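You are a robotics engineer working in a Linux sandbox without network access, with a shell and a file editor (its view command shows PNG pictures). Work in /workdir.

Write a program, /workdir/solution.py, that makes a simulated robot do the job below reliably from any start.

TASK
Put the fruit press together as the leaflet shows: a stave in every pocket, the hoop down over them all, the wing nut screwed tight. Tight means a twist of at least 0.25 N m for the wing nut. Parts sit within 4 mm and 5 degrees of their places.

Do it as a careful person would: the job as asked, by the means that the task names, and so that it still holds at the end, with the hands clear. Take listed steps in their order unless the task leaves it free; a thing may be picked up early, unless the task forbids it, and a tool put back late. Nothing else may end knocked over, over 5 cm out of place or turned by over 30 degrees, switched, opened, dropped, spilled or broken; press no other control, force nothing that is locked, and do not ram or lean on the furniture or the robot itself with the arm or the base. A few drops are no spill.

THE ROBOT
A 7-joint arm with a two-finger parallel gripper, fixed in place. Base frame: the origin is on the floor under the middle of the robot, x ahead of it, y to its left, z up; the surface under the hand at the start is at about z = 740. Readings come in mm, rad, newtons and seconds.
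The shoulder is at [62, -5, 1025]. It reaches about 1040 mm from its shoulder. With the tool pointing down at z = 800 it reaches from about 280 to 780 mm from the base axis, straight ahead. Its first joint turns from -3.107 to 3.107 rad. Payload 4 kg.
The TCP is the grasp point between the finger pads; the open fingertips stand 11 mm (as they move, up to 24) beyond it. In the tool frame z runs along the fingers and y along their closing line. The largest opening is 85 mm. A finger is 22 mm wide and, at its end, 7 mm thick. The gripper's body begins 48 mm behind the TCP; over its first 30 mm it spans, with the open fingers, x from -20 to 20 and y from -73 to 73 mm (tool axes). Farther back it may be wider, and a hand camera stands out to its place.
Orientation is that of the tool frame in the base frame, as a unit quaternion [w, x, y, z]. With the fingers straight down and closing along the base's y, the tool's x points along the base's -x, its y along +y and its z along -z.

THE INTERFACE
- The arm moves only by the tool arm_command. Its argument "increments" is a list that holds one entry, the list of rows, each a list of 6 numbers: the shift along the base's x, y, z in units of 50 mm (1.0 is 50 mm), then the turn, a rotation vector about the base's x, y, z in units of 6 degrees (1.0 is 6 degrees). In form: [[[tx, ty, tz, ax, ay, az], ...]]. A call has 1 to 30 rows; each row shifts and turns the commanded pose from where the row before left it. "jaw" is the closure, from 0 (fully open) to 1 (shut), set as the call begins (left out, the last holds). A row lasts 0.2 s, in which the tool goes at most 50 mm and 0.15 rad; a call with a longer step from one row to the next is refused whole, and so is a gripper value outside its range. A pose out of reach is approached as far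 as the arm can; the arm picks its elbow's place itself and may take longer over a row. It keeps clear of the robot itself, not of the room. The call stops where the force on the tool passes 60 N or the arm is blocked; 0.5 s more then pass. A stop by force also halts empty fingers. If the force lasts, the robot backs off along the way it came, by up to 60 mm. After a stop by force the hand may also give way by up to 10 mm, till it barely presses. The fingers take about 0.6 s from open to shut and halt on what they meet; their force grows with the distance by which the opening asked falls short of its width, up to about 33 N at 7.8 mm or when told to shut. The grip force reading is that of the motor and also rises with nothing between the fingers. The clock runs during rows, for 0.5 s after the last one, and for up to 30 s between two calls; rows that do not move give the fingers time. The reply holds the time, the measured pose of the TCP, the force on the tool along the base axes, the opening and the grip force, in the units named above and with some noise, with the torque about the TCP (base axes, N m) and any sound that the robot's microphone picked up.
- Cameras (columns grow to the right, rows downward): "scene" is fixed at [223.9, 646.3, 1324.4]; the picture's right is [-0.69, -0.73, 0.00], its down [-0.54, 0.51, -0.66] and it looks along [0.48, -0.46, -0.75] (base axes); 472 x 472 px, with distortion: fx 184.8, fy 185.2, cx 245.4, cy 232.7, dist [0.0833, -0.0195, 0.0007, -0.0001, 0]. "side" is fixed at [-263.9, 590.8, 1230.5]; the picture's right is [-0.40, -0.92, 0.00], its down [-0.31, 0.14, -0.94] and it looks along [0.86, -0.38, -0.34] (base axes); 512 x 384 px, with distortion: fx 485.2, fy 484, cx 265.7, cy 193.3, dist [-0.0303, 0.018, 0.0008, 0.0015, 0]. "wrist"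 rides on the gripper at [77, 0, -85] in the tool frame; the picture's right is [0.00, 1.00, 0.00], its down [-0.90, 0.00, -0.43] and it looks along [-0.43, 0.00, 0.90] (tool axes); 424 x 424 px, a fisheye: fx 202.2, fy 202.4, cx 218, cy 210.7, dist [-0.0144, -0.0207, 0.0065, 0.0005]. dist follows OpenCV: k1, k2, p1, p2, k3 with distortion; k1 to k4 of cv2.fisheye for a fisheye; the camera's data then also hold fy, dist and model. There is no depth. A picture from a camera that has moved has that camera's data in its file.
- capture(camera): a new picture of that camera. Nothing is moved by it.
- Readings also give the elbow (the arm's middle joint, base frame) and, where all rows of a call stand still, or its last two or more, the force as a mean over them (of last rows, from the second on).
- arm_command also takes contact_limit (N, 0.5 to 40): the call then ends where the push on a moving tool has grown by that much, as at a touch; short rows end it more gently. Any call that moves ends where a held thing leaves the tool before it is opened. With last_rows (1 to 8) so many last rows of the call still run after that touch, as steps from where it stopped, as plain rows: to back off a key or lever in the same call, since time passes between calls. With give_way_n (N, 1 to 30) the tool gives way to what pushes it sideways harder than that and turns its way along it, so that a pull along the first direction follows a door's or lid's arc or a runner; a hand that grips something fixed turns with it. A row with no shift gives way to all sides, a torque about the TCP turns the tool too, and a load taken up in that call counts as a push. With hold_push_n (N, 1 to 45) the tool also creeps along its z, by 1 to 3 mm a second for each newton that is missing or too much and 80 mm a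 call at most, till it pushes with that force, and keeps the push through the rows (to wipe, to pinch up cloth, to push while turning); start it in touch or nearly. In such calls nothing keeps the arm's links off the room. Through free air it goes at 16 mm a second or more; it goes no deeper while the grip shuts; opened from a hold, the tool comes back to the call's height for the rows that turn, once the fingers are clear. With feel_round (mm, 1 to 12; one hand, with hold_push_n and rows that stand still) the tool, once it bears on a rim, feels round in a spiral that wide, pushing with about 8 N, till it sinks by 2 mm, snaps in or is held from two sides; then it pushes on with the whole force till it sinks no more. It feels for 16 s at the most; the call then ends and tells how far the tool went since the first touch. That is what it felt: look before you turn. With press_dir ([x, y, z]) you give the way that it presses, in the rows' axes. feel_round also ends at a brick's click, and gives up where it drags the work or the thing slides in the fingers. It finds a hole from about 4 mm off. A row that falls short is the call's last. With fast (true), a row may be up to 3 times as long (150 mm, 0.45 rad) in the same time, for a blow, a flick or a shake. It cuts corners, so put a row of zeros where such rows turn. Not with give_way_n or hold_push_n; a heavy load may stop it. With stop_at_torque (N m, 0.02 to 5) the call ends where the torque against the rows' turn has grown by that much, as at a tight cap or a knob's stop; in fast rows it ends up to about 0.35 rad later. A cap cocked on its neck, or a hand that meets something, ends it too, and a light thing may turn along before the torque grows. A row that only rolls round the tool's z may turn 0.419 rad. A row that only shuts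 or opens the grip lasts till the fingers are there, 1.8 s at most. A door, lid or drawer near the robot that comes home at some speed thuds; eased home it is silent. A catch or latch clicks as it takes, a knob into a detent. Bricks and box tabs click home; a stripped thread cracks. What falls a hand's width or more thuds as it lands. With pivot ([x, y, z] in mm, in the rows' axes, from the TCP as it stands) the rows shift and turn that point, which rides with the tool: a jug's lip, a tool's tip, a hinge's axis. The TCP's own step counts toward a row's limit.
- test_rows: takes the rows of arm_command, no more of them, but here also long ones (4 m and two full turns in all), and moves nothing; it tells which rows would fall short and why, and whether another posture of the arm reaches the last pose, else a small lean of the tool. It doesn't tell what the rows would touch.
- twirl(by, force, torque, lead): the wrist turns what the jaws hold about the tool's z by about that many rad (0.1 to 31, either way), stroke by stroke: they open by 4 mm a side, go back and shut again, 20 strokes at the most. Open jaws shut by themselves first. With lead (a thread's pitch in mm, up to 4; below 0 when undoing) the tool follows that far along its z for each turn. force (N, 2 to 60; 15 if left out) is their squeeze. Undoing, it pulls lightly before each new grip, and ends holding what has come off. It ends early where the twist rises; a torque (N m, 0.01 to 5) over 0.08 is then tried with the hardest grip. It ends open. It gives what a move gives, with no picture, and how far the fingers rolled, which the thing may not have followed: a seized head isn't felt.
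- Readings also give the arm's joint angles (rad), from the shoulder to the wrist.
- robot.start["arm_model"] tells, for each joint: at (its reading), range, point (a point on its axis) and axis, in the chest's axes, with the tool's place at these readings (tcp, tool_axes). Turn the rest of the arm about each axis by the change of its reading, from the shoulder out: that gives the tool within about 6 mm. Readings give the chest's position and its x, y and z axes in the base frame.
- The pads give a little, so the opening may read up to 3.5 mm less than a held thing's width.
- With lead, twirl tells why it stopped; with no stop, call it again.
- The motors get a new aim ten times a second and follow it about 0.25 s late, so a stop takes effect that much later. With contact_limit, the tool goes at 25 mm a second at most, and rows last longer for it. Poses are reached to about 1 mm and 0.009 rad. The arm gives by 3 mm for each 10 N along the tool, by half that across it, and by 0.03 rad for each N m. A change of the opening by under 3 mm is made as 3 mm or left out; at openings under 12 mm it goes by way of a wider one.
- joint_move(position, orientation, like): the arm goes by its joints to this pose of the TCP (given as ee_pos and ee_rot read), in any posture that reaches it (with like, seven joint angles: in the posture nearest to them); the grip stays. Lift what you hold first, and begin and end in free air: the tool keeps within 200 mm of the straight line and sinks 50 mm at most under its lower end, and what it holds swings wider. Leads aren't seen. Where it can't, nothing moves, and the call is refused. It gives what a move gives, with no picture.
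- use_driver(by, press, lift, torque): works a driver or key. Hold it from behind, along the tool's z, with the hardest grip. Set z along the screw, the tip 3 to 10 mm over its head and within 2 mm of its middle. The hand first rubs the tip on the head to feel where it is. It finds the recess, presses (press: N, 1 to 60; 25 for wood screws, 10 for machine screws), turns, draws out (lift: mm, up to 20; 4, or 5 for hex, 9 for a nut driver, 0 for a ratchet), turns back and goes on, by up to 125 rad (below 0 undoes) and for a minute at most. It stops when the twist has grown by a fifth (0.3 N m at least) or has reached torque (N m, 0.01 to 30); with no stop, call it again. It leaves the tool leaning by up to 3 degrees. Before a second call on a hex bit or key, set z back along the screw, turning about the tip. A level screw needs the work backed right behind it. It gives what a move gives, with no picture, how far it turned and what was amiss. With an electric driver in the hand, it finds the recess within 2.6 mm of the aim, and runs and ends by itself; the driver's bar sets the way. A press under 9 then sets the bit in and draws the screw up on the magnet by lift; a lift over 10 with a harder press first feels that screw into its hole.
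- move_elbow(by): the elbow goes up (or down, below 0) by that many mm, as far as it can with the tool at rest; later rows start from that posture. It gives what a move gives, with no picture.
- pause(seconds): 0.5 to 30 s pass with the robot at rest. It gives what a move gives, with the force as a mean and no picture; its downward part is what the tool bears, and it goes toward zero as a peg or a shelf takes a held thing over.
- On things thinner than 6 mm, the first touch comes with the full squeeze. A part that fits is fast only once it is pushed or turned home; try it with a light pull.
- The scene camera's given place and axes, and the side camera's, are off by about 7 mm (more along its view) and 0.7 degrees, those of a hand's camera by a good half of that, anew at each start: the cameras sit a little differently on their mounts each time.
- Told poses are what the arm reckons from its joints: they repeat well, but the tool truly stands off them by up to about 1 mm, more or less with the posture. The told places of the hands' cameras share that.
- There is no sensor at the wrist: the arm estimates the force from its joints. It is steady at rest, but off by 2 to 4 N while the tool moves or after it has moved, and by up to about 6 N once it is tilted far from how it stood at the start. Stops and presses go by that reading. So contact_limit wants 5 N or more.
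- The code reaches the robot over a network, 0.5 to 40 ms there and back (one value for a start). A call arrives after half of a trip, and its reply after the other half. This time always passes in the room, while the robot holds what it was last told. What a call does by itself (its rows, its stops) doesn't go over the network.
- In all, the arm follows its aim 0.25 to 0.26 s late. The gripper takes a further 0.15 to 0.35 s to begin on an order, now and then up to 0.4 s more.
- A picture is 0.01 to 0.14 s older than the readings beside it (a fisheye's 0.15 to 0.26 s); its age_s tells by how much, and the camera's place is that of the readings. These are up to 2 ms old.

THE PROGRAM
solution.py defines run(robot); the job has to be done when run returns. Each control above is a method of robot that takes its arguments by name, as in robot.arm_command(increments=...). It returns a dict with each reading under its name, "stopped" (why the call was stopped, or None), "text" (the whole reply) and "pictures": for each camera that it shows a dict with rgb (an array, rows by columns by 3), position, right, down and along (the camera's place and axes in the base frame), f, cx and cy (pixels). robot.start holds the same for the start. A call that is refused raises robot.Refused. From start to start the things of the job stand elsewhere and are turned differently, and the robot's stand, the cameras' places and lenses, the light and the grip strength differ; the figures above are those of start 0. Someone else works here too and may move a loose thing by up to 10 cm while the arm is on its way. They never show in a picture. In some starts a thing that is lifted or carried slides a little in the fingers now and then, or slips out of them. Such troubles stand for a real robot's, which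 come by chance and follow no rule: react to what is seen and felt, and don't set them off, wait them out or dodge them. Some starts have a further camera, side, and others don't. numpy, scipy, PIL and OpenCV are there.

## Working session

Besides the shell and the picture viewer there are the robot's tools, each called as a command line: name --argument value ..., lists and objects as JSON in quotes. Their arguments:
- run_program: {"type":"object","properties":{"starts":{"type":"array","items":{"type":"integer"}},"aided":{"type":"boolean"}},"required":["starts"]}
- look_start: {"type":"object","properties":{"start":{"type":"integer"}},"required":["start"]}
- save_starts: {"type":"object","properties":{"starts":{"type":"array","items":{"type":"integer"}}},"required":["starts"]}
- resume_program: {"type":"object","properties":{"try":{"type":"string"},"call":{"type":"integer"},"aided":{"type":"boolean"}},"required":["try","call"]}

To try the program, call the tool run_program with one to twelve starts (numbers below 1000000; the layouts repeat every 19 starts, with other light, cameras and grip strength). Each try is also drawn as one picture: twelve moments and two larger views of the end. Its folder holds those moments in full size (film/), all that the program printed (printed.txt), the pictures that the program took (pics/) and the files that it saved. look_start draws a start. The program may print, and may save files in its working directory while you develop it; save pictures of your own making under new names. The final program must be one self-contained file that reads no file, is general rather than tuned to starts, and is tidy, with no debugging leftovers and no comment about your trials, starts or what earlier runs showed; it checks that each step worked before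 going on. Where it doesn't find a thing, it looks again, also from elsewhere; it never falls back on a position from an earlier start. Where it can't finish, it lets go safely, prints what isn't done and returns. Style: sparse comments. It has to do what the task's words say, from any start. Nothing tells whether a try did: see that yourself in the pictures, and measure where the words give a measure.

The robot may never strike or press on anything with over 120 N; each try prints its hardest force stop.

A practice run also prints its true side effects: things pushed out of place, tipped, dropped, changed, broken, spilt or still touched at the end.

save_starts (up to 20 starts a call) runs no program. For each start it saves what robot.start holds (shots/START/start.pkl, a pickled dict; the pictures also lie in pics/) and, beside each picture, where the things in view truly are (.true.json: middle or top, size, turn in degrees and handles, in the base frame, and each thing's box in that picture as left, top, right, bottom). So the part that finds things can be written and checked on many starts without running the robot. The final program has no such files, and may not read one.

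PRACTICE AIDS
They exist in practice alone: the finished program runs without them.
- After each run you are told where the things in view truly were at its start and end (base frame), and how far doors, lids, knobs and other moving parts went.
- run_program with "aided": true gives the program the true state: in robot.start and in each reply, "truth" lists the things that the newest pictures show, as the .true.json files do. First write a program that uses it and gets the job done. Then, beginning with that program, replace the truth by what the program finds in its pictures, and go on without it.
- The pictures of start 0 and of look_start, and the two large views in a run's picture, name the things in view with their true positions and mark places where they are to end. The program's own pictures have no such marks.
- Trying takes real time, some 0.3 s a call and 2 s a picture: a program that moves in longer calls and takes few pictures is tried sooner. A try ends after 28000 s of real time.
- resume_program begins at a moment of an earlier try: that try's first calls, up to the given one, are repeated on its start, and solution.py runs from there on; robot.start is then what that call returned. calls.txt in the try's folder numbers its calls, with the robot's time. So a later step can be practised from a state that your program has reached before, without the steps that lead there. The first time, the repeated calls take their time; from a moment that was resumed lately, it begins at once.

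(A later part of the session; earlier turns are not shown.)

```bash
cd /workdir && ls && wc -l src/*.py dev/*.py && cat build.sh p.sh n.sh && cat src/a_basics.py src/b_solids.py
```

```text
__pycache__
bak
build.sh
dev
n.sh
p.sh
pics
runs
shots
solution.py
src
start0
v
   109 src/a_basics.py
   162 src/b_solids.py
   141 src/c_arm.py
   151 src/d_view.py
   119 src/e_base.py
    98 src/f_parts.py
   166 src/g_cell.py
   391 src/h_job.py
    46 dev/cal1.py
    16 dev/cal2.py
    42 dev/cal3.py
    49 dev/cam.py
    25 dev/collect.py
    40 dev/common.py
    47 dev/dims.py
    34 dev/e1.py
    39 dev/e2.py
    16 dev/e3.py
    33 dev/e4.py
    27 dev/e5.py
    43 dev/e6.py
     4 dev/e7.py
     4 dev/ed.py
    26 dev/exp_head.py
    45 dev/fit0.py
    18 dev/fitlib.py
    26 dev/lay.py
    32 dev/record.py
  1338 dev/sol.py
    22 dev/spy.py
    13 dev/t1.py
    11 dev/t2.py
    30 dev/t3.py
    20 dev/t4.py
    59 dev/util.py
  3442 total
#!/bin/bash
# usage: build.sh [extra dev files]
cd /workdir; cat src/[a-z]_*.py "$@" > solution.py; (cat src/[a-z]_*.py; echo "def say(*a): pass") > dev/sol.py; python3 -m py_compile solution.py
#!/bin/bash
# run a python snippet from stdin with dev on the path
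cd /workdir; PYTHONPATH=$PYTHONPATH:/workdir/dev python3 - "$@"
#!/bin/bash
d=$(ls -d /workdir/runs/${1:-*}* | tail -1); grep -v 'stopped in row [0-9]*: the force on the tool changed' $d/notes.txt | cut -c1-${2:-200}
"""Assembles the fruit press: strainer, press plate, staves, hoop, spacer, washer, wing nut."""
import functools
import itertools
from dataclasses import dataclass

import cv2
import numpy as np
from numpy import cos, pi, radians, sin
from numpy.linalg import norm
from scipy.ndimage import gaussian_filter1d, map_coordinates, spline_filter
from scipy.optimize import least_squares
from scipy.spatial.transform import Rotation

# Lengths in mm, angles in rad, all in the base frame unless named otherwise.
UP = np.array([0., 0., 1.])
ALL_ROUND = np.arange(0, 2 * pi, pi / 15)
TABLE = 740.
PLATFORM = TABLE + 52
ROD_TOP = TABLE + 186
POCKET_R, POCKET_HALF = 57.9, (5.75, 14.25)


class Trouble(Exception):
    """A step did not work out."""


def turn(vector):
    return Rotation.from_rotvec(vector).as_matrix()


def turn_vector(matrix):
    return Rotation.from_matrix(matrix).as_rotvec()


def rot_z(angle):
    return np.array([[cos(angle), -sin(angle), 0], [sin(angle), cos(angle), 0], [0, 0, 1.]])


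def rot_y(angle):
    return np.array([[cos(angle), 0, sin(angle)], [0, 1., 0], [-sin(angle), 0, cos(angle)]])


def unit(vector):
    return vector / (norm(vector, axis=-1, keepdims=True) + 1e-12)


def level(angle):
    return np.stack([cos(angle), sin(angle), 0 * np.asarray(angle, float)], -1)


def bearing(vector):
    return np.arctan2(vector[1], vector[0])


def wrap(angle, period=2 * pi):
    return (angle + period / 2) % period - period / 2


def at_height(point, z):
    return np.array([point[0], point[1], z], float)


@dataclass
class Pose:
    p: np.ndarray
    R: np.ndarray

    def __call__(self, points):
        return np.asarray(points, float) @ self.R.T + self.p

    def __mul__(self, other):
        return Pose(self(other.p), self.R @ other.R)

    def inverse(self):
        return Pose(-self.R.T @ self.p, self.R.T)

    def shifted(self, by):
        return Pose(self.p + by, self.R)

    def turned(self, vector, about):
        R = turn(vector)
        return Pose(about + R @ (self.p - about), R @ self.R)

    def nudged(self, step):
        """Moved in its own axes; the turn is scaled so that 1 is 1 mm at 100 mm."""
        return self * Pose(np.asarray(step[:3], float), turn(np.asarray(step[3:6]) / 100))

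    @property
    def yaw(self):
        return bearing(self.R[:, 0])

    @property
    def tilt(self):
        return np.arccos(np.clip(self.R[2, 2], -1, 1))


def upright(point, yaw=0.):
    return Pose(np.array(point, float), rot_z(yaw))


def spun(pose, yaw):
    return pose * upright([0, 0, 0], yaw)


def hand_axes(heading, lean=0.):
    """Fingers down, camera looking along the heading; a positive lean lowers the camera."""
    return rot_z(heading) @ rot_y(pi - lean)


def slab_distance(over):
    return norm(np.maximum(over, 0), axis=-1) + np.minimum(over.max(-1), 0)


def spread(low, high, gap):
    return np.linspace(low, high, int(np.ceil((high - low) / gap)) + 1)


def circle(radius, z, gap=4.):
    """Points and tangents."""
    out = level(np.linspace(0, 2 * pi, int(12 + 2 * pi * radius / gap), endpoint=False))
    return radius * out + z * UP, np.cross(UP, out)


@dataclass
class Tube:
    radius: float
    bottom: float
    top: float
    bore: float = 0.

    def distance(self, points):
        r, z = np.hypot(points[..., 0], points[..., 1]), points[..., 2]
        radial = np.maximum(r - self.radius, self.bore - r) if self.bore else r - self.radius
        return slab_distance(np.stack([radial, np.maximum(self.bottom - z, z - self.top)], -1))

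    def blocks(self, points, eye, grow):
        ray = eye - points + 1e-9
        ends = ([self.bottom - grow, self.top + grow] - points[:, 2:]) / ray[:, 2:]
        first, last = np.clip(np.sort(ends, 1), 0, 1).T
        nearest = np.clip(-(points * ray)[:, :2].sum(1) / (ray[:, :2] ** 2).sum(1), first, last)
        r = norm(points[:, :2] + np.array([nearest, first, last])[..., None] * ray[:, :2], axis=-1)
        return (first < last) & (r[0] < self.radius + grow) & (r.max(0) > self.bore - grow)

    def edges(self, eye):
        lines = [circle(self.radius, z) for z in (self.bottom, self.top)]
        if self.bore:
            lines.append(circle(self.bore, self.top if eye[2] > (self.bottom + self.top) / 2 else self.bottom))
        away = np.hypot(eye[0], eye[1])
        if away > 1.5 * self.radius:
            heights = np.arange(self.bottom + 3, self.top - 2.5, 3)[:, None] * UP
            for side in (-1, 1):
                out = level(bearing(eye) + side * np.arccos(self.radius / away))
                lines.append((self.radius * out + heights, UP + 0 * heights))
        return lines

    def skin(self, gap):
        return np.concatenate([circle(self.radius, z, gap)[0] for z in spread(self.bottom, self.top, gap)]
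                              + [circle(r, z, gap)[0] for r in spread(self.bore, self.radius, gap)[:-1]
                                 for z in (self.bottom, self.top)])


@dataclass
class Box:
    centre: tuple
    size: tuple
    yaw: float = 0.

    def distance(self, points):
        return slab_distance(abs((points - self.centre) @ rot_z(self.yaw)) - np.array(self.size) / 2)

    def blocks(self, points, eye, grow):
        R, half = rot_z(self.yaw), np.array(self.size) / 2 + grow
        ends = (np.array([-half, half])[:, None] - (points - self.centre) @ R) / ((eye - points) @ R + 1e-9)
        return np.maximum(ends.min(0).max(1), 0) < np.minimum(ends.max(0).min(1), 1)

    def edges(self, eye):
        lines, R = [], rot_z(self.yaw)
        for axis, a, b in itertools.product(range(3), (-.5, .5), (-.5, .5)):
            count = int(np.clip(self.size[axis] / 2.5, 3, 24))
            local = np.roll(np.c_[(np.arange(count) + 1) / (count + 1) - .5, [[a, b]] * count], axis, 1)
            lines.append((local * self.size @ R.T + self.centre, np.tile(R[:, axis], (count, 1))))
        return lines

    def skin(self, gap):
        local = np.array(list(itertools.product(*(spread(-side / 2, side / 2, gap) for side in self.size))))
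        return local[(abs(local) > np.array(self.size) / 2 - .01).any(1)] @ rot_z(self.yaw).T + self.centre


@dataclass
class Body:
    """Solids in their own frame, at a pose."""
    solids: list
    pose: Pose
    rising = False

    def at(self, pose):
        return type(self)(self.solids, pose)

    def distance(self, points):
        local = self.pose.inverse()(points)
        return np.min([solid.distance(local) for solid in self.solids], 0)

    def hides(self, points, eye, grow=-.15):
        low, high = self.bounds
        ray, middle = eye - points, (low + high) / 2 - points
        nearest = np.clip((middle * ray).sum(-1) / (ray * ray).sum(-1), 0, 1)
        hidden = norm(middle - nearest[:, None] * ray, axis=-1) < norm(high - low) / 2 + 4
        if hidden.any():
            back = self.pose.inverse()
            near, eye = back(points[hidden]), back(eye)
            hidden[hidden] = np.any([solid.blocks(near, eye, grow) for solid in self.solids], 0)
        return hidden

    def edges(self, eye):
        """Points and tangents, in the body's frame, of the edges that show from an eye."""
        lines = [line for solid in self.solids for line in solid.edges(self.pose.inverse()(eye))]
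        points, tangents = (np.concatenate(column) for column in zip(*lines))
        shown = ~self.hides(self.pose(points), eye)
        return points[shown], tangents[shown]

    def skin(self, gap=6.):
        return self.pose(np.concatenate([solid.skin(gap) for solid in self.solids]))

    def bounds(self):
        points = self.skin(30)
        return points.min(0), points.max(0)


def fingertip(width):
    """How far the fingertips stand beyond the TCP."""
    return np.sqrt(57.1 ** 2 - (width / 2 - 5.3) ** 2) - 32.5


def gripper_solids(width):
    """Palm, links and fingers in the tool frame."""
    gap, tip, knee = width / 2, fingertip(width), 64 + 9 * width / 85
    solids = [Box((0, 0, -66), (40, 76, 38))]
    for side in (-1, 1):
        solids += [Box((0, side * (gap + 3.5), tip - 19), (22, 7, 38)),
                   Box((0, side * (gap + 10), tip - 24), (17, 7, 34)),
                   Box((0, side * (gap + 16), tip - 45), (30, 32, 18)),
                   Box((0, side * (gap + 12 + knee) / 2, tip - 76), (30, knee - gap - 12, 44))]
    return solids


WRIST = [Tube(39, -215, -82), Tube(48, -340, -215), Box((-44, 0, -99), (24, 28, 46)),
         Box((83, 0, -96), (34, 28, 36)), Box((55, 0, -110), (36, 12, 24)), Box((58, 0, -146), (48, 98, 32))]
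SHEET = [Box((-148.5, 0, 0), (297, 420, .5))]
SHAPES = {
    "strainer": [Tube(50, 0, 3, 12), Tube(12, 3, 16, 7)],
    "press plate": [Tube(50, 0, 15, 24), Tube(24, 15, 34, 7)],
    "stave": [Box((0, 0, 52.5), (10, 27, 105))],
    "hoop": [Tube(70, 0, 17, 52)],
    "spacer": [Tube(21, 0, 56, 7.5)],
    "washer": [Tube(15.8, 0, 10, 7.5)],
    "wing nut": [Tube(15, 0, 26, 6.3), *(Box((x, 0, 17.5), (26.5, 11, 15)) for x in (-28, 28))],
    "holder": [Box((0, 0, 15), (100, 230, 30))],
    "leaflet": [Box((-155, 0, -10), (322, 444, 36))],
    "base": [Tube(95.5, -29, -6, 91), Tube(92, -29, -22), Tube(80, -52, -29), Tube(68, -22, 0),
             Box((107, 0, -18.5), (28, 31, 19)), Tube(6, 0, ROD_TOP - PLATFORM)],
}


@functools.lru_cache
def hand_skin(width):
    """Points on the hand in the tool frame, and the room that each of them wants."""
    points = np.concatenate([solid.skin(6) for solid in gripper_solids(width)] + [solid.skin(12) for solid in WRIST])
    return points, np.interp(-points[:, 2], (0, 40, 90, 300), (0, 1, 4, 12))
```

```bash
cd /workdir && cat src/c_arm.py src/d_view.py
```

```text
class Arm:
    """Motion, with a simple shoulder-elbow-wrist model for choosing postures."""

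    def __init__(self, robot):
        self.robot = robot
        model = robot.start["arm_model"]
        joints = np.array(model["point"])
        self.limits = np.array(model["range"])
        self.shoulder = np.array(robot.start["chest position"]) + [*joints[0][:2], joints[1][2]]
        self.upper = norm(joints[3] - joints[1])
        self.fore = norm(joints[5] - joints[3])
        self.hand = norm(model["tcp"] - joints[5])
        self.note(robot.start)
        self.aim = self.pose

    def note(self, reply):
        w, x, y, z = reply["ee_rot"]
        self.reply = reply
        self.pose = Pose(np.array(reply["ee_pos"], float), Rotation.from_quat([x, y, z, w]).as_matrix())
        self.joints = np.array(reply["joint angles"])
        self.width = reply["gripper_width"]
        self.force = np.array(reply["ft_force"], float)
        self.stopped = reply["stopped"]

    def forward(self, q):
        R = rot_z(q[0]) @ rot_y(q[1])
        elbow = self.shoulder + self.upper * R[:, 2]
        R = R @ rot_z(-q[2]) @ rot_y(q[3])
        wrist = elbow + self.fore * R[:, 2]
        R = R @ rot_z(-q[4]) @ rot_y(q[5]) @ rot_z(pi - q[6])
        return Pose(wrist + self.hand * R[:, 2], R)

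    def stretch(self, pose):
        """How far the wrist is from the end of its reach."""
        return self.upper + self.fore - norm(pose.p - self.hand * pose.R[:, 2] - self.shoulder)

    def posture(self, pose, swivel, flip):
        line = pose.p - self.hand * pose.R[:, 2] - self.shoulder
        span = norm(line)
        along = (self.upper ** 2 - self.fore ** 2 + span ** 2) / (2 * span)
        if abs(along) >= self.upper:
            return None
        line = line / span
        out = turn(swivel * line) @ unit(UP - line[2] * line)
        upper = along * line + np.sqrt(self.upper ** 2 - along ** 2) * out
        ahead = np.sign(upper[:2] @ line[:2])
        q = [bearing(ahead * upper), ahead * np.arccos(upper[2] / self.upper)]
        R = rot_z(q[0]) @ rot_y(q[1])
        fore = R.T @ unit(span * line - upper)
        q += [-bearing(fore), np.arccos(fore[2])]
        W = (R @ rot_z(-q[2]) @ rot_y(q[3])).T @ pose.R
        q += [-bearing(flip * W[:, 2]), flip * np.arccos(np.clip(W[2, 2], -1, 1)),
              wrap(pi - np.arctan2(flip * W[2, 1], -flip * W[2, 0]))]
        return np.array(q)

    def like(self, pose):
        """The posture at a pose that is nearest to the present one."""
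        qs = [self.posture(pose, swivel, np.sign(self.joints[5]) or 1) for swivel in np.linspace(-.9, .9, 13)]
        return min((q for q in qs if q is not None), key=lambda q: norm((q - self.joints)[[0, 2]]), default=None)

    def best_posture(self, poses):
        """(cost, joints at the first pose) for a posture that can pass through all the poses."""
        best = (np.inf, None)
        for swivel, flip in itertools.product((0, .3, -.3, .6, -.6), (1, -1)):
            floor = 1.5 * abs(swivel) + (flip < 0)
            if floor >= best[0]:
                continue
            qs = [self.posture(pose, swivel, flip) for pose in poses]
            if any(q is None for q in qs):
                continue
            qs = np.array(qs)
            room = np.minimum(qs - self.limits[:, 0], self.limits[:, 1] - qs).min(0)
            bend = abs(qs[:, 5]).min()
            if room.min() < .07 or bend < .2 or abs(np.diff(qs, axis=0)).max(initial=0) > 1.5:
                continue
            tight = np.maximum(0, np.array([.3, .3, .3, .4, .6, .2, .6]) - room).sum()
            cost = floor + 4 * tight + 3 * max(0, .5 - bend) + abs(qs).max(0) @ [0, 0, .5, 0, .2, 0, 0]
            if cost < best[0]:
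                best = (cost, qs[0])
        return best

    def within_reach(self, pose, about=None, spare=12.):
        """The pose, tipped toward the robot about a point by as little as the reach asks."""
        about = pose.p if about is None else about
        axis = unit(np.cross(about - self.shoulder, UP))
        for angle in np.arange(0, 1.3, .01):
            tipped = pose.turned(angle * axis, about)
            if self.stretch(tipped) >= spare and self.posture(tipped, 0, 1)[5] < self.limits[5, 1] - .12:
                return tipped
        return pose

    def command(self, rows, **options):
        """Runs rows of (shift, turn vector); False if the arm stopped early."""
        for first in range(0, len(rows), 30):
            part = np.array(rows[first:first + 30], float)
            scaled = part / np.repeat([50, radians(6)], 3)
            self.note(self.robot.arm_command(increments=[scaled.tolist()], **options))
            passed = [self.aim]
            for row in np.repeat(part / 8, 8, axis=0):
                passed.append(Pose(passed[-1].p + row[:3], turn(row[3:]) @ passed[-1].R))
            self.aim = min(passed, key=self.lag) if self.stopped else passed[-1]
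            astray = self.lag(self.aim) > 9
            if astray:
                self.aim = self.pose
            if self.stopped or astray:
                return False
        return True

    def lag(self, pose):
        return norm(pose.p - self.pose.p) + 60 * norm(turn_vector(pose.R @ self.pose.R.T))

    def follow(self, poses, step=30., spin=.1, rest=2, **options):
        rows, last = [], self.aim
        for pose in poses:
            shift, twist = pose.p - last.p, turn_vector(pose.R @ last.R.T)
            count = int(max(1, np.ceil(norm(shift) / step), np.ceil(norm(twist) / spin)))
            rows += [np.r_[shift, twist] / count] * count
            last = pose
        return self.command(rows + [np.zeros(6)] * rest, **options)

    def go(self, pose, **options):
        return self.follow([pose], **options)

    def jaws(self, width):
        self.command([np.zeros(6)] * 2, jaw=float(np.clip(1 - width / 85, 0, 1)))

    def swing(self, pose, joints):
        """To a pose by the joints; False if the robot finds no way."""
        x, y, z, w = Rotation.from_matrix(pose.R).as_quat().tolist()
        try:
            self.note(self.robot.joint_move(position=pose.p.tolist(), orientation=[w, x, y, z],
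                                            like=joints.tolist()))
        except self.robot.Refused:
            return False
        if self.stopped or self.lag(pose) > 9:
            self.aim = self.pose
            raise Trouble(f"the arm stopped: {self.stopped or 'it fell short'}")
        self.aim = pose
        return True


class View:
    """A picture and its camera; one from the hand also knows the tool's pose and the opening."""

    def __init__(self, picture, tool=None, width=85., mount=None):
        u, _, vt = np.linalg.svd(np.array([picture["right"], picture["down"], picture["along"]], float).T)
        self.pose = tool * mount if mount else Pose(np.array(picture["position"], float), u @ vt)
        self.picture, self.tool = picture, tool
        self.gripper = [Body(gripper_solids(width), tool)] if tool else []
        self.rgb = np.asarray(picture["rgb"], np.float32)
        self.splines = [spline_filter(plane, output=np.float32) for plane in np.moveaxis(self.rgb, -1, 0)]
        self.focal = np.array([picture["f"], picture.get("fy", picture["f"])])
        self.centre = np.array([picture["cx"], picture["cy"]])
        self.dist = np.array(picture.get("dist", np.zeros(5)), float)
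        self.fisheye = picture.get("model") == "fisheye"

    def slopes(self):
        soft = cv2.GaussianBlur(self.rgb, (0, 0), .7)
        return [cv2.Sobel(soft, -1, *order, scale=1 / 8) for order in ((1, 0), (0, 1))]

    def project(self, points):
        x, y, z = np.moveaxis((points - self.pose.p) @ self.pose.R, -1, 0)
        if self.fisheye:
            r = np.hypot(x, y) + 1e-9
            t = np.arctan2(r, z)
            gain = t * np.polyval([*self.dist[3::-1], 1], np.minimum(t, 1.3) ** 2) / r
            return np.stack([x * gain, y * gain], -1) * self.focal + self.centre
        k1, k2, p1, p2, k3 = self.dist
        x, y = x / np.maximum(z, 1), y / np.maximum(z, 1)
        r2 = np.minimum(x * x + y * y, 3.5)
        gain = np.polyval([k3, k2, k1, 1], r2)
        return np.stack([x * gain + 2 * p1 * x * y + p2 * (r2 + 2 * x * x),
                         y * gain + 2 * p2 * x * y + p1 * (r2 + 2 * y * y)], -1) * self.focal + self.centre

    def inside(self, pixels):
        rows, columns = self.rgb.shape[:2]
        ok = (pixels > 2).all(-1) & (pixels < [columns - 3, rows - 3]).all(-1)
        return ok & (norm(pixels - self.centre, axis=-1) < columns / 2 - 10) if self.fisheye else ok

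    def shows(self, points, blockers=()):
        """Which of the points are in the picture and not behind anything known."""
        shown = self.inside(self.project(points))
        for body in [*self.gripper, *blockers]:
            shown &= ~body.hides(points, self.pose.p, 1.5)
        return shown

    def sample(self, points):
        """Colours at a 2-D array of points, and which of them the picture holds."""
        pixels = self.project(points).astype(np.float32)
        return cv2.remap(self.rgb, pixels[..., 0], pixels[..., 1], cv2.INTER_LINEAR), self.inside(pixels)

    def find_edges(self, points, tangents, reach, rising=False):
        """The picture's edges within reach of the given ones: pixels, normals, strengths.

        With `rising`, only those count that get brighter to the right of the tangent."""
        pixels = self.project(points)
        along = unit(self.project(points + .5 * tangents) - pixels)
        normals = np.c_[-along[:, 1], along[:, 0]]
        steps = np.arange(-reach - 1.5, reach + 1.51, .25)
        spots = (pixels[:, None, None] + steps[:, None, None] * normals[:, None, None]
                 + np.array([-.7, 0, .7])[:, None] * along[:, None, None])
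        colours = np.stack([map_coordinates(plane, spots[..., ::-1].T, prefilter=False).T.mean(2)
                            for plane in self.splines], -1)
        slopes = 4 * gaussian_filter1d(colours, 2, axis=1, order=1)[:, 5:-5]
        slope = np.maximum(slopes[..., 0], 0) if rising else norm(slopes, axis=-1)
        steps = steps[5:-5]
        crest = (slope[:, 1:-1] > slope[:, :-2]) & (slope[:, 1:-1] >= slope[:, 2:])
        worth = crest * np.sqrt(slope[:, 1:-1]) * np.exp(-.7 * (steps[1:-1] / reach) ** 2)
        rows, best = np.arange(len(points)), worth.argmax(1) + 1
        before, top, after = (slope[rows, best + k] for k in (-1, 0, 1))
        offset = steps[best] + .125 * np.clip((before - after) / (before - 2 * top + after - 1e-9), -1, 1)
        return pixels + offset[:, None] * normals, normals, top * crest.any(1)


class Match:
    """A body's edges paired with those of one picture."""

    def __init__(self, view, body, reach, blockers=()):
        points, tangents = body.edges(view.pose.p)
        shown = view.shows(body.pose(points), blockers)
        self.view, self.points, self.share = view, points[shown], shown.sum() / max(len(shown), 1)
        self.pixels, self.normals, strength = view.find_edges(
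            body.pose(self.points), tangents[shown] @ body.pose.R.T, reach, body.rising)
        self.weights = np.clip((strength - 2) / 8, 0, 1)

    def misses(self, pose):
        return ((self.view.project(pose(self.points)) - self.pixels) * self.normals).sum(1)


def scan(body, views, shifts, blockers=()):
    """How well the pictures' edges bear a body out at each of many small shifts."""
    total, count = np.zeros(len(shifts)), 0
    for view in views:
        points, tangents = body.edges(view.pose.p)
        shown = view.shows(body.pose(points), blockers)
        if not shown.any():
            continue
        points, tangents = body.pose(points[shown]), tangents[shown] @ body.pose.R.T
        x, y = unit(view.project(points + .5 * tangents) - view.project(points)).T[..., None]
        pixels = view.project(points + shifts[:, None]).astype(np.float32)
        gx, gy = (cv2.remap(slope, pixels[..., 0], pixels[..., 1], cv2.INTER_LINEAR) for slope in view.slopes)
        strength = np.maximum(norm(gy * x - gx * y, axis=-1) - norm(gx * x + gy * y, axis=-1), 0)
        total, count = total + (strength / (strength + 6)).sum(1), count + len(points)
    return total / max(count, 30)


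def lattice(axes, halves, step):
    """Shifts along the given axes, in even steps to either side."""
    steps = [np.arange(-(half // step), half // step + 1) * step for half in halves]
    return np.array(list(itertools.product(*steps))) @ np.array(axes)


def softened(misses, reach):
    """Residuals in which wrongly paired edges count little."""
    return np.sign(misses) * np.sqrt(np.log1p((3.5 * misses / reach) ** 2))


def fit(body, views, freedom, reaches=(4, 3, 2, 1.5), blockers=(), frame=None):
    """Draws a body onto the pictures' edges; `freedom` is how far it may be off along and about a frame's axes.

    Returns the moved body and the share of its edges that the pictures bear out."""
    frame, free = frame or body.pose, np.flatnonzero(freedom)
    local = frame.inverse() * body.pose
    basis, x = np.diag(np.array(freedom, float))[free], np.zeros(len(free))
    for reach in reaches:
        matches = [Match(view, body, reach, blockers) for view in views]
        if sum(len(match.points) for match in matches) < 12:
            return body, 0.

        def residuals(x):
            pose = frame.nudged(x @ basis) * local
            misses = np.concatenate([match.weights * match.misses(pose) for match in matches])
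            return np.r_[softened(misses, reach), x]

        x = least_squares(residuals, x, max_nfev=15).x
        body = body.at(frame.nudged(x @ basis) * local)
    borne = [match.weights * np.exp(-match.misses(body.pose) ** 2) for match in matches]
    return body, np.concatenate(borne).mean()


def ground_grid(centre, half, cell, z):
    """Points of a square on a level plane; rows run along y and columns along x."""
    steps = np.arange(-round(half / cell), round(half / cell) + 1) * float(cell)
    x, y = np.meshgrid(steps + centre[0], steps + centre[1])
    return np.stack([x, y, np.full_like(x, z)], -1)


def peak(score):
    return np.unravel_index(np.argmax(score), score.shape)
```

```bash
cd /workdir && cat src/e_base.py src/f_parts.py
```

```text
class Pockets(Body):
    """The base as the camera measures it: by the rims of its pockets. Its x points along the spout."""
    rising = True

    def edges(self, eye):
        deep, wide = POCKET_HALF
        rim = [(POCKET_R + side * deep, along, 0, side) for side in (-1, 1) for along in np.linspace(-10, 10, 7)]
        rim += [(POCKET_R + along, side * wide, -side, 0) for side in (-1, 1) for along in (-1.7, 0, 1.7)]
        points, tangents = (np.c_[half, np.zeros(len(rim))] for half in np.hsplit(np.array(rim), 2))
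        turns = [rot_z((k + .5) * pi / 5).T for k in range(10)]
        points, tangents = (np.concatenate([column @ R for R in turns]) for column in (points, tangents))
        shown = ~self.hides(self.pose(points), eye)
        return points[shown], tangents[shown]


class Pads(Body):
    """The open finger pads as the hand camera shows them, in the tool frame."""
    rising = True

    def edges(self, eye):
        x, inner, seam, outer, tip, root = 9.7, -41.8, -45, -48.8, 9.7, -25.1
        lines = [((-x, inner, root), (-x, inner, tip), 8), ((-x, inner, tip), (x, inner, tip), 6),
                 ((x, inner, tip), (x, outer, tip), 4), ((x, seam, tip), (x, seam, root), 8),
                 ((x, seam, root), (x, outer, root), 3)]
        points = np.concatenate([np.linspace(a, b, 2 * n + 5)[3:-3:2] for a, b, n in lines])
        tangents = np.concatenate([[unit(np.subtract(b, a))] * n for a, b, n in lines])
        return np.r_[points, points * [1, -1, 1]], np.r_[tangents, tangents * [-1, 1, -1]]


def redness(rgb):
    r, g, b = np.moveaxis(rgb + 8, -1, 0)
    return (r > 1.45 * g) & (b > .8 * g)


def spot_base(views):
    """Rough place of the red tray, and how well it showed."""
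    points = ground_grid((550, 0), 800, 4, PLATFORM - 8)
    r = norm(ground_grid((0, 0), 140, 4, 0), axis=-1)
    disc, around = r < 92, (r > 112) & (r < 140)
    kernel = disc / disc.sum() - .5 * around / around.sum()
    score = 0
    for view in views:
        rgb, seen = view.sample(points)
        score = score + cv2.filter2D((redness(rgb) & seen).astype(np.float32), -1, kernel)
    return points[peak(score)], score.max() / len(views)


def spot_pockets(view, near):
    """Pose of the ring of pockets in one picture (x between two of them), and the match."""
    points = ground_grid(near, 115, 1, PLATFORM)
    red = np.log(view.sample(points)[0][..., 0] + 10)
    detail = np.clip(red - cv2.GaussianBlur(red, (0, 0), 6), -.6, .3)
    local = ground_grid((0, 0), 72, 1, 0)
    r, angle = norm(local, axis=-1), np.arctan2(local[..., 1], local[..., 0])
    best = (-1, None)
    for yaw in np.arange(0, pi / 5, pi / 90):
        off = wrap(angle - yaw - pi / 10, pi / 5)
        pocket = (abs(r * cos(off) - POCKET_R) < POCKET_HALF[0]) & (abs(r * sin(off)) < POCKET_HALF[1])
        pattern = cv2.GaussianBlur(pocket.astype(np.float32), (0, 0), 1.5)
        score = cv2.matchTemplate(detail, cv2.GaussianBlur(pattern, (0, 0), 6) - pattern, cv2.TM_CCOEFF_NORMED)
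        if score.max() > best[0]:
            best = (score.max(), upright(points[72:, 72:][peak(score)], yaw))
    return best[1], best[0]


def match_pads(views, mount):
    """The pads, in a blend of the pictures in which all but the hand is bright."""
    blend = View({**views[0].picture, "rgb": np.sort([view.rgb for view in views], 0)[-1 - len(views) // 5]})
    blend.pose = mount
    pads, shifts = Pads([], upright([0, 0, 0])), lattice(mount.R.T, (12, 12, 21), 1.5)
    pads = pads.at(upright(shifts[scan(pads, [blend], shifts).argmax()]))
    return Match(blend, fit(pads, [blend], (3, 3, 3, 1, 1, 1), (2.5, 1.5))[0], 1.5)


def calibrate(views, mount, near):
    """Finds the base, and where the hand camera truly sits, from pictures taken from several sides."""
    spotted = sorted(((*spot_pockets(view, near), view) for view in views), key=lambda entry: -entry[1])
    spotted = [(pose, view) for pose, score, view in spotted if score > .4]
    if len(spotted) < 2:
        raise Trouble("the pockets do not show")
    first, pads, matches = spotted[0][0], match_pads(views, mount), []
    for pose, view in spotted:
        guess = Pockets(SHAPES["base"], upright(pose.p, first.yaw + wrap(pose.yaw - first.yaw, pi / 5)))
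        matches.append(Match(view, fit(guess, [view], (9, 9, 9, 0, 0, 9), (2.5, 2, 1.5))[0], 1.5))

    # Unknowns: the base's place and turn, the mount, the edges' blur, and the arm's error in each picture.
    leeway = np.r_[50, 50, .3, 50, 8, 8, 8, 1, 1, 1, 1, [.2] * 3 * len(views)]

    def residuals(x, reach):
        base, pads.view.pose = first.nudged([*x[:3], 0, 0, x[3]]), mount.nudged(x[4:10])
        for view, error in zip(views, x[11:].reshape(-1, 3)):
            view.pose = (view.tool * pads.view.pose).shifted(error)
        misses = np.concatenate([match.weights * (match.misses(base) + x[10]) for match in matches])
        off = pads.weights * (pads.misses(upright([0, 0, 0])) + x[10])
        return np.r_[softened(misses, reach), 2 * softened(off, reach), x / leeway]

    x = least_squares(residuals, 0 * leeway, args=[12]).x
    for reach in (3, 1.5):
        residuals(x, reach)
        base = Pockets(SHAPES["base"], first.nudged([*x[:3], 0, 0, x[3]]))
        matches = [Match(view, base, reach) for view in views]
        x = least_squares(residuals, x, args=[reach]).x
    residuals(x, reach)
    spouts = [first.nudged([*x[:3], 0, 0, x[3] + 100 * k * pi / 5]) for k in range(10)]
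    lip = ground_grid((111, 0), 8, 2, -16)
    spout = max(spouts, key=lambda pose: sum(redness(view.sample(pose(lip))[0]).sum() for view in views))
    return base.at(spout), pads.view.pose


def spot_leaflet(views, base):
    """The leaflet leans behind the base; it is found by its outline."""
    shifts = lattice(base.pose.R.T[:2], (70, 200), 3)
    foot = base.pose.p + base.pose.R @ [-200, -50, TABLE - PLATFORM]
    sheets = [Body(SHEET, Pose(foot, rot_z(base.pose.yaw + yaw) @ rot_y(pi / 3))) for yaw in np.arange(-.24, .25, .02)]
    which, where = peak(np.array([scan(sheet, views, shifts) for sheet in sheets]))
    sheet = sheets[which].at(sheets[which].pose.shifted(shifts[where]))
    return Body(SHAPES["leaflet"], sheet.pose)


METAL = ("strainer", "hoop", "wing nut")
SLOTS = {f"stave in slot {k + 1}": upright([x, y, 8])
         for k, (x, y) in enumerate(itertools.product((-30, 30), range(-88, 89, 44)))}
HALF_ROUND = np.arange(0, pi, pi / 24)
SURE = .52


def kind(name):
    return "stave" if name.startswith("stave") else name


def is_round(name, pose):
    return kind(name) not in ("stave", "wing nut", "holder") and pose.tilt < .3


def restings(name):
    """The ways in which a part may rest on the table."""
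    poses = [upright(TABLE * UP)]
    if name == "spacer":
        poses.append(Pose((TABLE + 21) * UP, rot_y(pi / 2)))
    if name == "stave":
        poses += [Pose((TABLE + 5) * UP, rot_y(pi / 2)), Pose((TABLE + 13.5) * UP, rot_y(pi / 2) @ rot_z(pi / 2))]
    return [Body(SHAPES[name], pose) for pose in poses]


def ramp(value, low, high):
    return np.clip((value - low) / (high - low), 0, 1)


def table_colour(view, base):
    rgb, seen = view.sample(base.pose(ground_grid((40, 0), 460, 8, TABLE - PLATFORM)[:, 32:86]))
    rgb = rgb[seen & ~redness(rgb)]
    return np.median(rgb[rgb[:, 1] >= np.percentile(rgb[:, 1], 55)], 0) if len(rgb) else np.full(3, 220.)


def material_map(views, points, metal, known):
    """How much the pictures look like wood or brass, or like bare metal, at a 2-D array of points."""
    total, count = 0, 0
    for view in views:
        rgb, seen = view.sample(points)
        r, g, b = np.moveaxis(np.log((rgb + 8) / (table_colour(view, known[0]) + 8)), -1, 0)
        warm = ramp(r - b, .08, .2)
        like = (1 - warm) * np.maximum(ramp(-g, .2, .45), ramp(b - r, .04, .1)) if metal else warm
        seen[seen] = view.shows(points[seen], known)
        total, count = total + seen * like * (r - g < .45), count + seen
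    return total / (count + .2)


def summits(score, count, apart):
    found = []
    for _ in range(count):
        row, column = peak(score)
        found.append((score[row, column], (row, column)))
        score[max(row - apart, 0):row + apart + 1, max(column - apart, 0):column + apart + 1] = -1
    return found


def snap(name, body, views, known, half=9.):
    """Fits a part that rests on a level face, from a rough place; returns it and the share borne out."""
    middle, shifts = np.mean(body.bounds, 0), lattice(np.eye(3)[:2], (half, half), 1.5)
    turns = [0] if is_round(name, body.pose) else np.arange(-2, 3) * half / 180
    tries = [body.at(body.pose.turned(angle * UP, middle)) for angle in turns]
    which, where = peak(np.array([scan(guess, views, shifts, known) for guess in tries]))
    return fit(body.at(tries[which].pose.shifted(shifts[where])), views, (3, 3, 0, 0, 0, 6 * (len(turns) > 1)),
               (2.5, 1.5), known, upright(middle + shifts[where]))


def candidates(name, body, views, known, centre, half):
    """Where the colours suit a part's widest cross-section, as (how well, part)."""
    low, high = body.bounds
    middle, turns = (low + high) / 2, [0] if is_round(name, body.pose) else HALF_ROUND
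    local = ground_grid(middle, norm((high - low)[:2]) / 2 + 12, 3, 0)
    height = max(np.arange(low[2] + 1.5, high[2], 3),
                 key=lambda z: (body.distance(local + z * UP) < 0).sum() - abs(z - middle[2]))
    points = ground_grid(centre, half, 3, height)
    like, scores = material_map(views, points, name in METAL, known).astype(np.float32), []
    for angle in turns:
        away = body.at(body.pose.turned(angle * UP, middle)).distance(local + height * UP)
        inside, around = away < 0, (away > 4) & (away < 12)
        scores.append(cv2.filter2D(like, -1, inside / inside.sum() - .8 * around / around.sum()))
    for colour, cell in summits(np.max(scores, 0), 3, 8):
        pose = body.pose.turned(turns[np.argmax([score[cell] for score in scores])] * UP, middle)
        yield colour, body.at(pose.shifted(at_height(points[cell] - middle, 0)))


def pick_out(name, views, known, centre, half):
    """The part as the pictures show it within a square of the table, or None. `known` begins with the base."""
    best = (.3, None)
    for resting in restings(name):
        for colour, guess in candidates(name, resting, views, known, centre, half):
            if colour > best[0]:
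                body, share = snap(name, guess, views, known)
                say('   cand', name, round(body.pose.tilt, 1), body.pose.p, round(colour, 2), round(share, 2))
                if share > SURE + .08 and share * colour > best[0]:
                    best = (share * colour, body)
    return best[1]
```

```bash
cd /workdir && cat src/g_cell.py
```

```text
class Cell:
    """The arm among the things on the table: what stands where, and how to get past it."""

    def __init__(self, robot):
        self.robot, self.arm = robot, Arm(robot)
        self.mount = self.arm.pose.inverse() * View(robot.start["pictures"]["wrist"]).pose
        self.things, self.load = {}, None

    def look(self):
        picture = self.robot.capture(camera="wrist")["pictures"]["wrist"]
        return View(picture, self.arm.pose, self.arm.width, self.mount)

    def others(self, *skip):
        return [body for name, body in self.things.items() if name not in skip]

    def clearance(self, tools, width, load=None, skip=()):
        """The least room, up to 40 mm, that the hand and its load have at some tool poses."""
        local, wanted = hand_skin(round(width))
        if load:
            skin = load.skin()
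            local, wanted = np.r_[local, skin], np.r_[wanted, np.zeros(len(skin))]
        least = 40.
        for tool in tools:
            points = tool(local)
            low, high = points.min(0) - 45, points.max(0) + 45
            least = min(least, (points[:, 2] - wanted).min() - TABLE + 8)
            for body in self.others(*skip):
                if (low < body.bounds[1]).all() and (high > body.bounds[0]).all():
                    near = ((points > body.bounds[0] - 45) & (points < body.bounds[1] + 45)).all(1)
                    least = (body.distance(points[near]) - wanted[near]).min(initial=least)
        return least

    def choose(self, options, width, skip=(), room=1.):
        """(cost, poses) for the best of (penalty, tool poses) by posture and clearance."""
        ranked = []
        for penalty, poses in options:
            cost, joints = self.arm.best_posture(poses)
            spare = min(self.arm.stretch(pose) for pose in poses)
            if joints is not None and spare > 4:
                ranked.append((penalty + cost + .08 * abs(joints - self.arm.joints).max() + 6 / spare, poses))
        best = (np.inf, None)
        for cost, poses in sorted(ranked, key=lambda entry: entry[0]):
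            if cost >= best[0]:
                break
            clear = self.clearance(between(poses), width, skip=skip)
            if clear >= room and cost + .2 * max(0, 9 - clear) < best[0]:
                best = (cost + .2 * max(0, 9 - clear), poses)
        return best

    def raised(self, pose, height):
        if height < pose.p[2] + 1:
            return pose
        pose = pose.shifted((height - pose.p[2]) * UP)
        return self.arm.within_reach(pose, pose(self.load.pose.p) if self.load else None)

    def move(self, poses, **options):
        """A move through free air; any stop is trouble."""
        if not self.arm.follow(poses, **options):
            raise Trouble(f"the arm stopped: {self.arm.stopped or 'it fell short'}")

    def travel(self, poses):
        """Over everything to the first pose, in a posture from which the others can be reached."""
        arm, goal = self.arm, poses[0]
        for height in range(800, 1280, 40):
            start, entry = self.raised(arm.aim, height), self.raised(goal, height)
            begin, end = arm.like(start), arm.best_posture([entry, *poses])[1]
            if begin is None or end is None:
                continue
            steps = np.linspace(0, 1, 4 + int(14 * abs(end - begin).max()))[:, None]
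            path = [arm.forward(q) for q in begin + steps * (end - begin)]
            if self.clearance(path, arm.width, self.load) < 18:
                continue
            if start is not arm.aim:
                self.move([start], rest=0)
            if not arm.swing(entry, end):
                self.move(path[1:], rest=0)
            return self.move([goal], **{"contact_limit": 14} if goal.p[2] < min(entry.p[2] - 1, 960) else {})
        raise Trouble("no free way")

    def peer(self, spot, distance=420., side=0., slant=0., heading=None):
        """A picture of a spot from above, or at a slant from one side."""
        tilt = turn(slant * level(side + pi / 2))
        for far in distance + np.arange(0, 200, 40):
            options = []
            for angle in ALL_ROUND[::2]:
                R = tilt @ hand_axes(angle)
                pose = self.arm.within_reach(Pose(spot - far * R[:, 2] - R @ self.mount.p, R), spot, 20)
                options.append((0 if heading is None else 3 * abs(wrap(angle - heading)), [pose]))
            poses = self.choose(options, self.arm.width, room=24)[1]
            if poses:
                self.travel(poses)
                return self.look()
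        raise Trouble("no place to look from")

    def survey(self):
        """Finds the base, the leaflet and the parts, and measures how the hand camera sits."""
        near = spot_base([View(picture) for picture in self.robot.start["pictures"].values()])[0]
        back, told = bearing(self.arm.shoulder - near), self.mount
        views = [self.peer(near, 400, back, .35, back), self.peer(near, 400, heading=back + pi / 2)]
        self.things["base"], self.mount = calibrate(views, told, near)
        base = self.things["base"].pose
        views += [self.peer(base([50, y, TABLE - PLATFORM]), 440, heading=back) for y in (-280, 330)]
        self.things["leaflet"] = spot_leaflet(views, self.things["base"])
        views += [self.peer(base.p, far, base.yaw + side, slant, back + heading) for far, side, slant, heading in
                  ((240, 0, .1, 0), (290, 1.3, .45, pi / 2), (240, 0, .5, pi), (290, -1.3, .45, -pi / 2))]
        for view in views:
            view.pose = view.tool * told
        self.things["base"], self.mount = calibrate(views, told, base.p)
        for name in ("holder", "press plate", "hoop", "strainer", "wing nut", "spacer", "washer"):
            self.note(name, views, base.p, 580)

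    def note(self, name, views, centre, half):
        """Enters a part, if the pictures show it; the holder with the staves that stand in it."""
        body = pick_out(name, views, self.others(), centre, half)
        if body:
            self.things[name] = body
        if body and name == "holder":
            staves = {slot: Body(SHAPES["stave"], body.pose * pose) for slot, pose in SLOTS.items()}
            for slot, stave in list(staves.items()):
                known = self.others() + [other for other in staves.values() if other is not stave]
                share = fit(stave, views, (1, 1, 0, 0, 0, 0), (2, 1.5), known)[1]
                say('   ', slot, round(share, 2))
                if share < SURE:
                    del staves[slot]
            self.things.update(staves)
        return body

    def forget(self, name):
        if name == "holder" or name in SLOTS:
            self.things = {key: body for key, body in self.things.items() if key not in ("holder", *SLOTS)}
        self.things.pop(name, None)

    def look_round(self, spot, distance):
        side = bearing(spot - self.things["base"].pose.p + unit(self.arm.shoulder - spot))
        return [self.peer(spot, distance, side + off, slant) for off, slant in ((0, 0), (1.2, .5), (-1.2, .5))]

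    def find(self, name, near, anywhere=True):
        """Looks for a part round a spot, then all over the table."""
        base, views = self.things["base"].pose, []
        elsewhere = [base([40, y, 0]) for y in (0, -330, 360)] if anywhere else []
        for spot in [near, *sorted(elsewhere, key=lambda spot: norm(spot - near))]:
            views += self.look_round(at_height(spot, TABLE), 340)
            if self.note(name, views, spot, 300):
                return
        if anywhere:
            raise Trouble(f"the {name} is not to be found")


def between(poses, gap=12.):
    """The poses, with others in even steps between them."""
    steps = poses[:1]
    for a, b in zip(poses, poses[1:]):
        twist = turn_vector(b.R @ a.R.T)
        for share in np.linspace(0, 1, 2 + int((norm(b.p - a.p) + 150 * norm(twist)) / gap))[1:]:
            steps.append(Pose(a.p + share * (b.p - a.p), turn(share * twist) @ a.R))
    return steps


def pinch(point, heading, lean, width, inset=2.):
    """Tool pose whose fingertips, at an opening, reach down to a point with their lowest corner."""
    R = hand_axes(heading, lean)
    corner = R @ [11 * np.clip(lean / .25, -1, 1), 0, fingertip(width)]
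    lowest = fingertip(width) * cos(lean) + 11 * abs(sin(lean))
    return Pose(point - at_height(corner, -lowest) - inset * np.clip(lean / .25, -1, 1) * level(heading), R)
```

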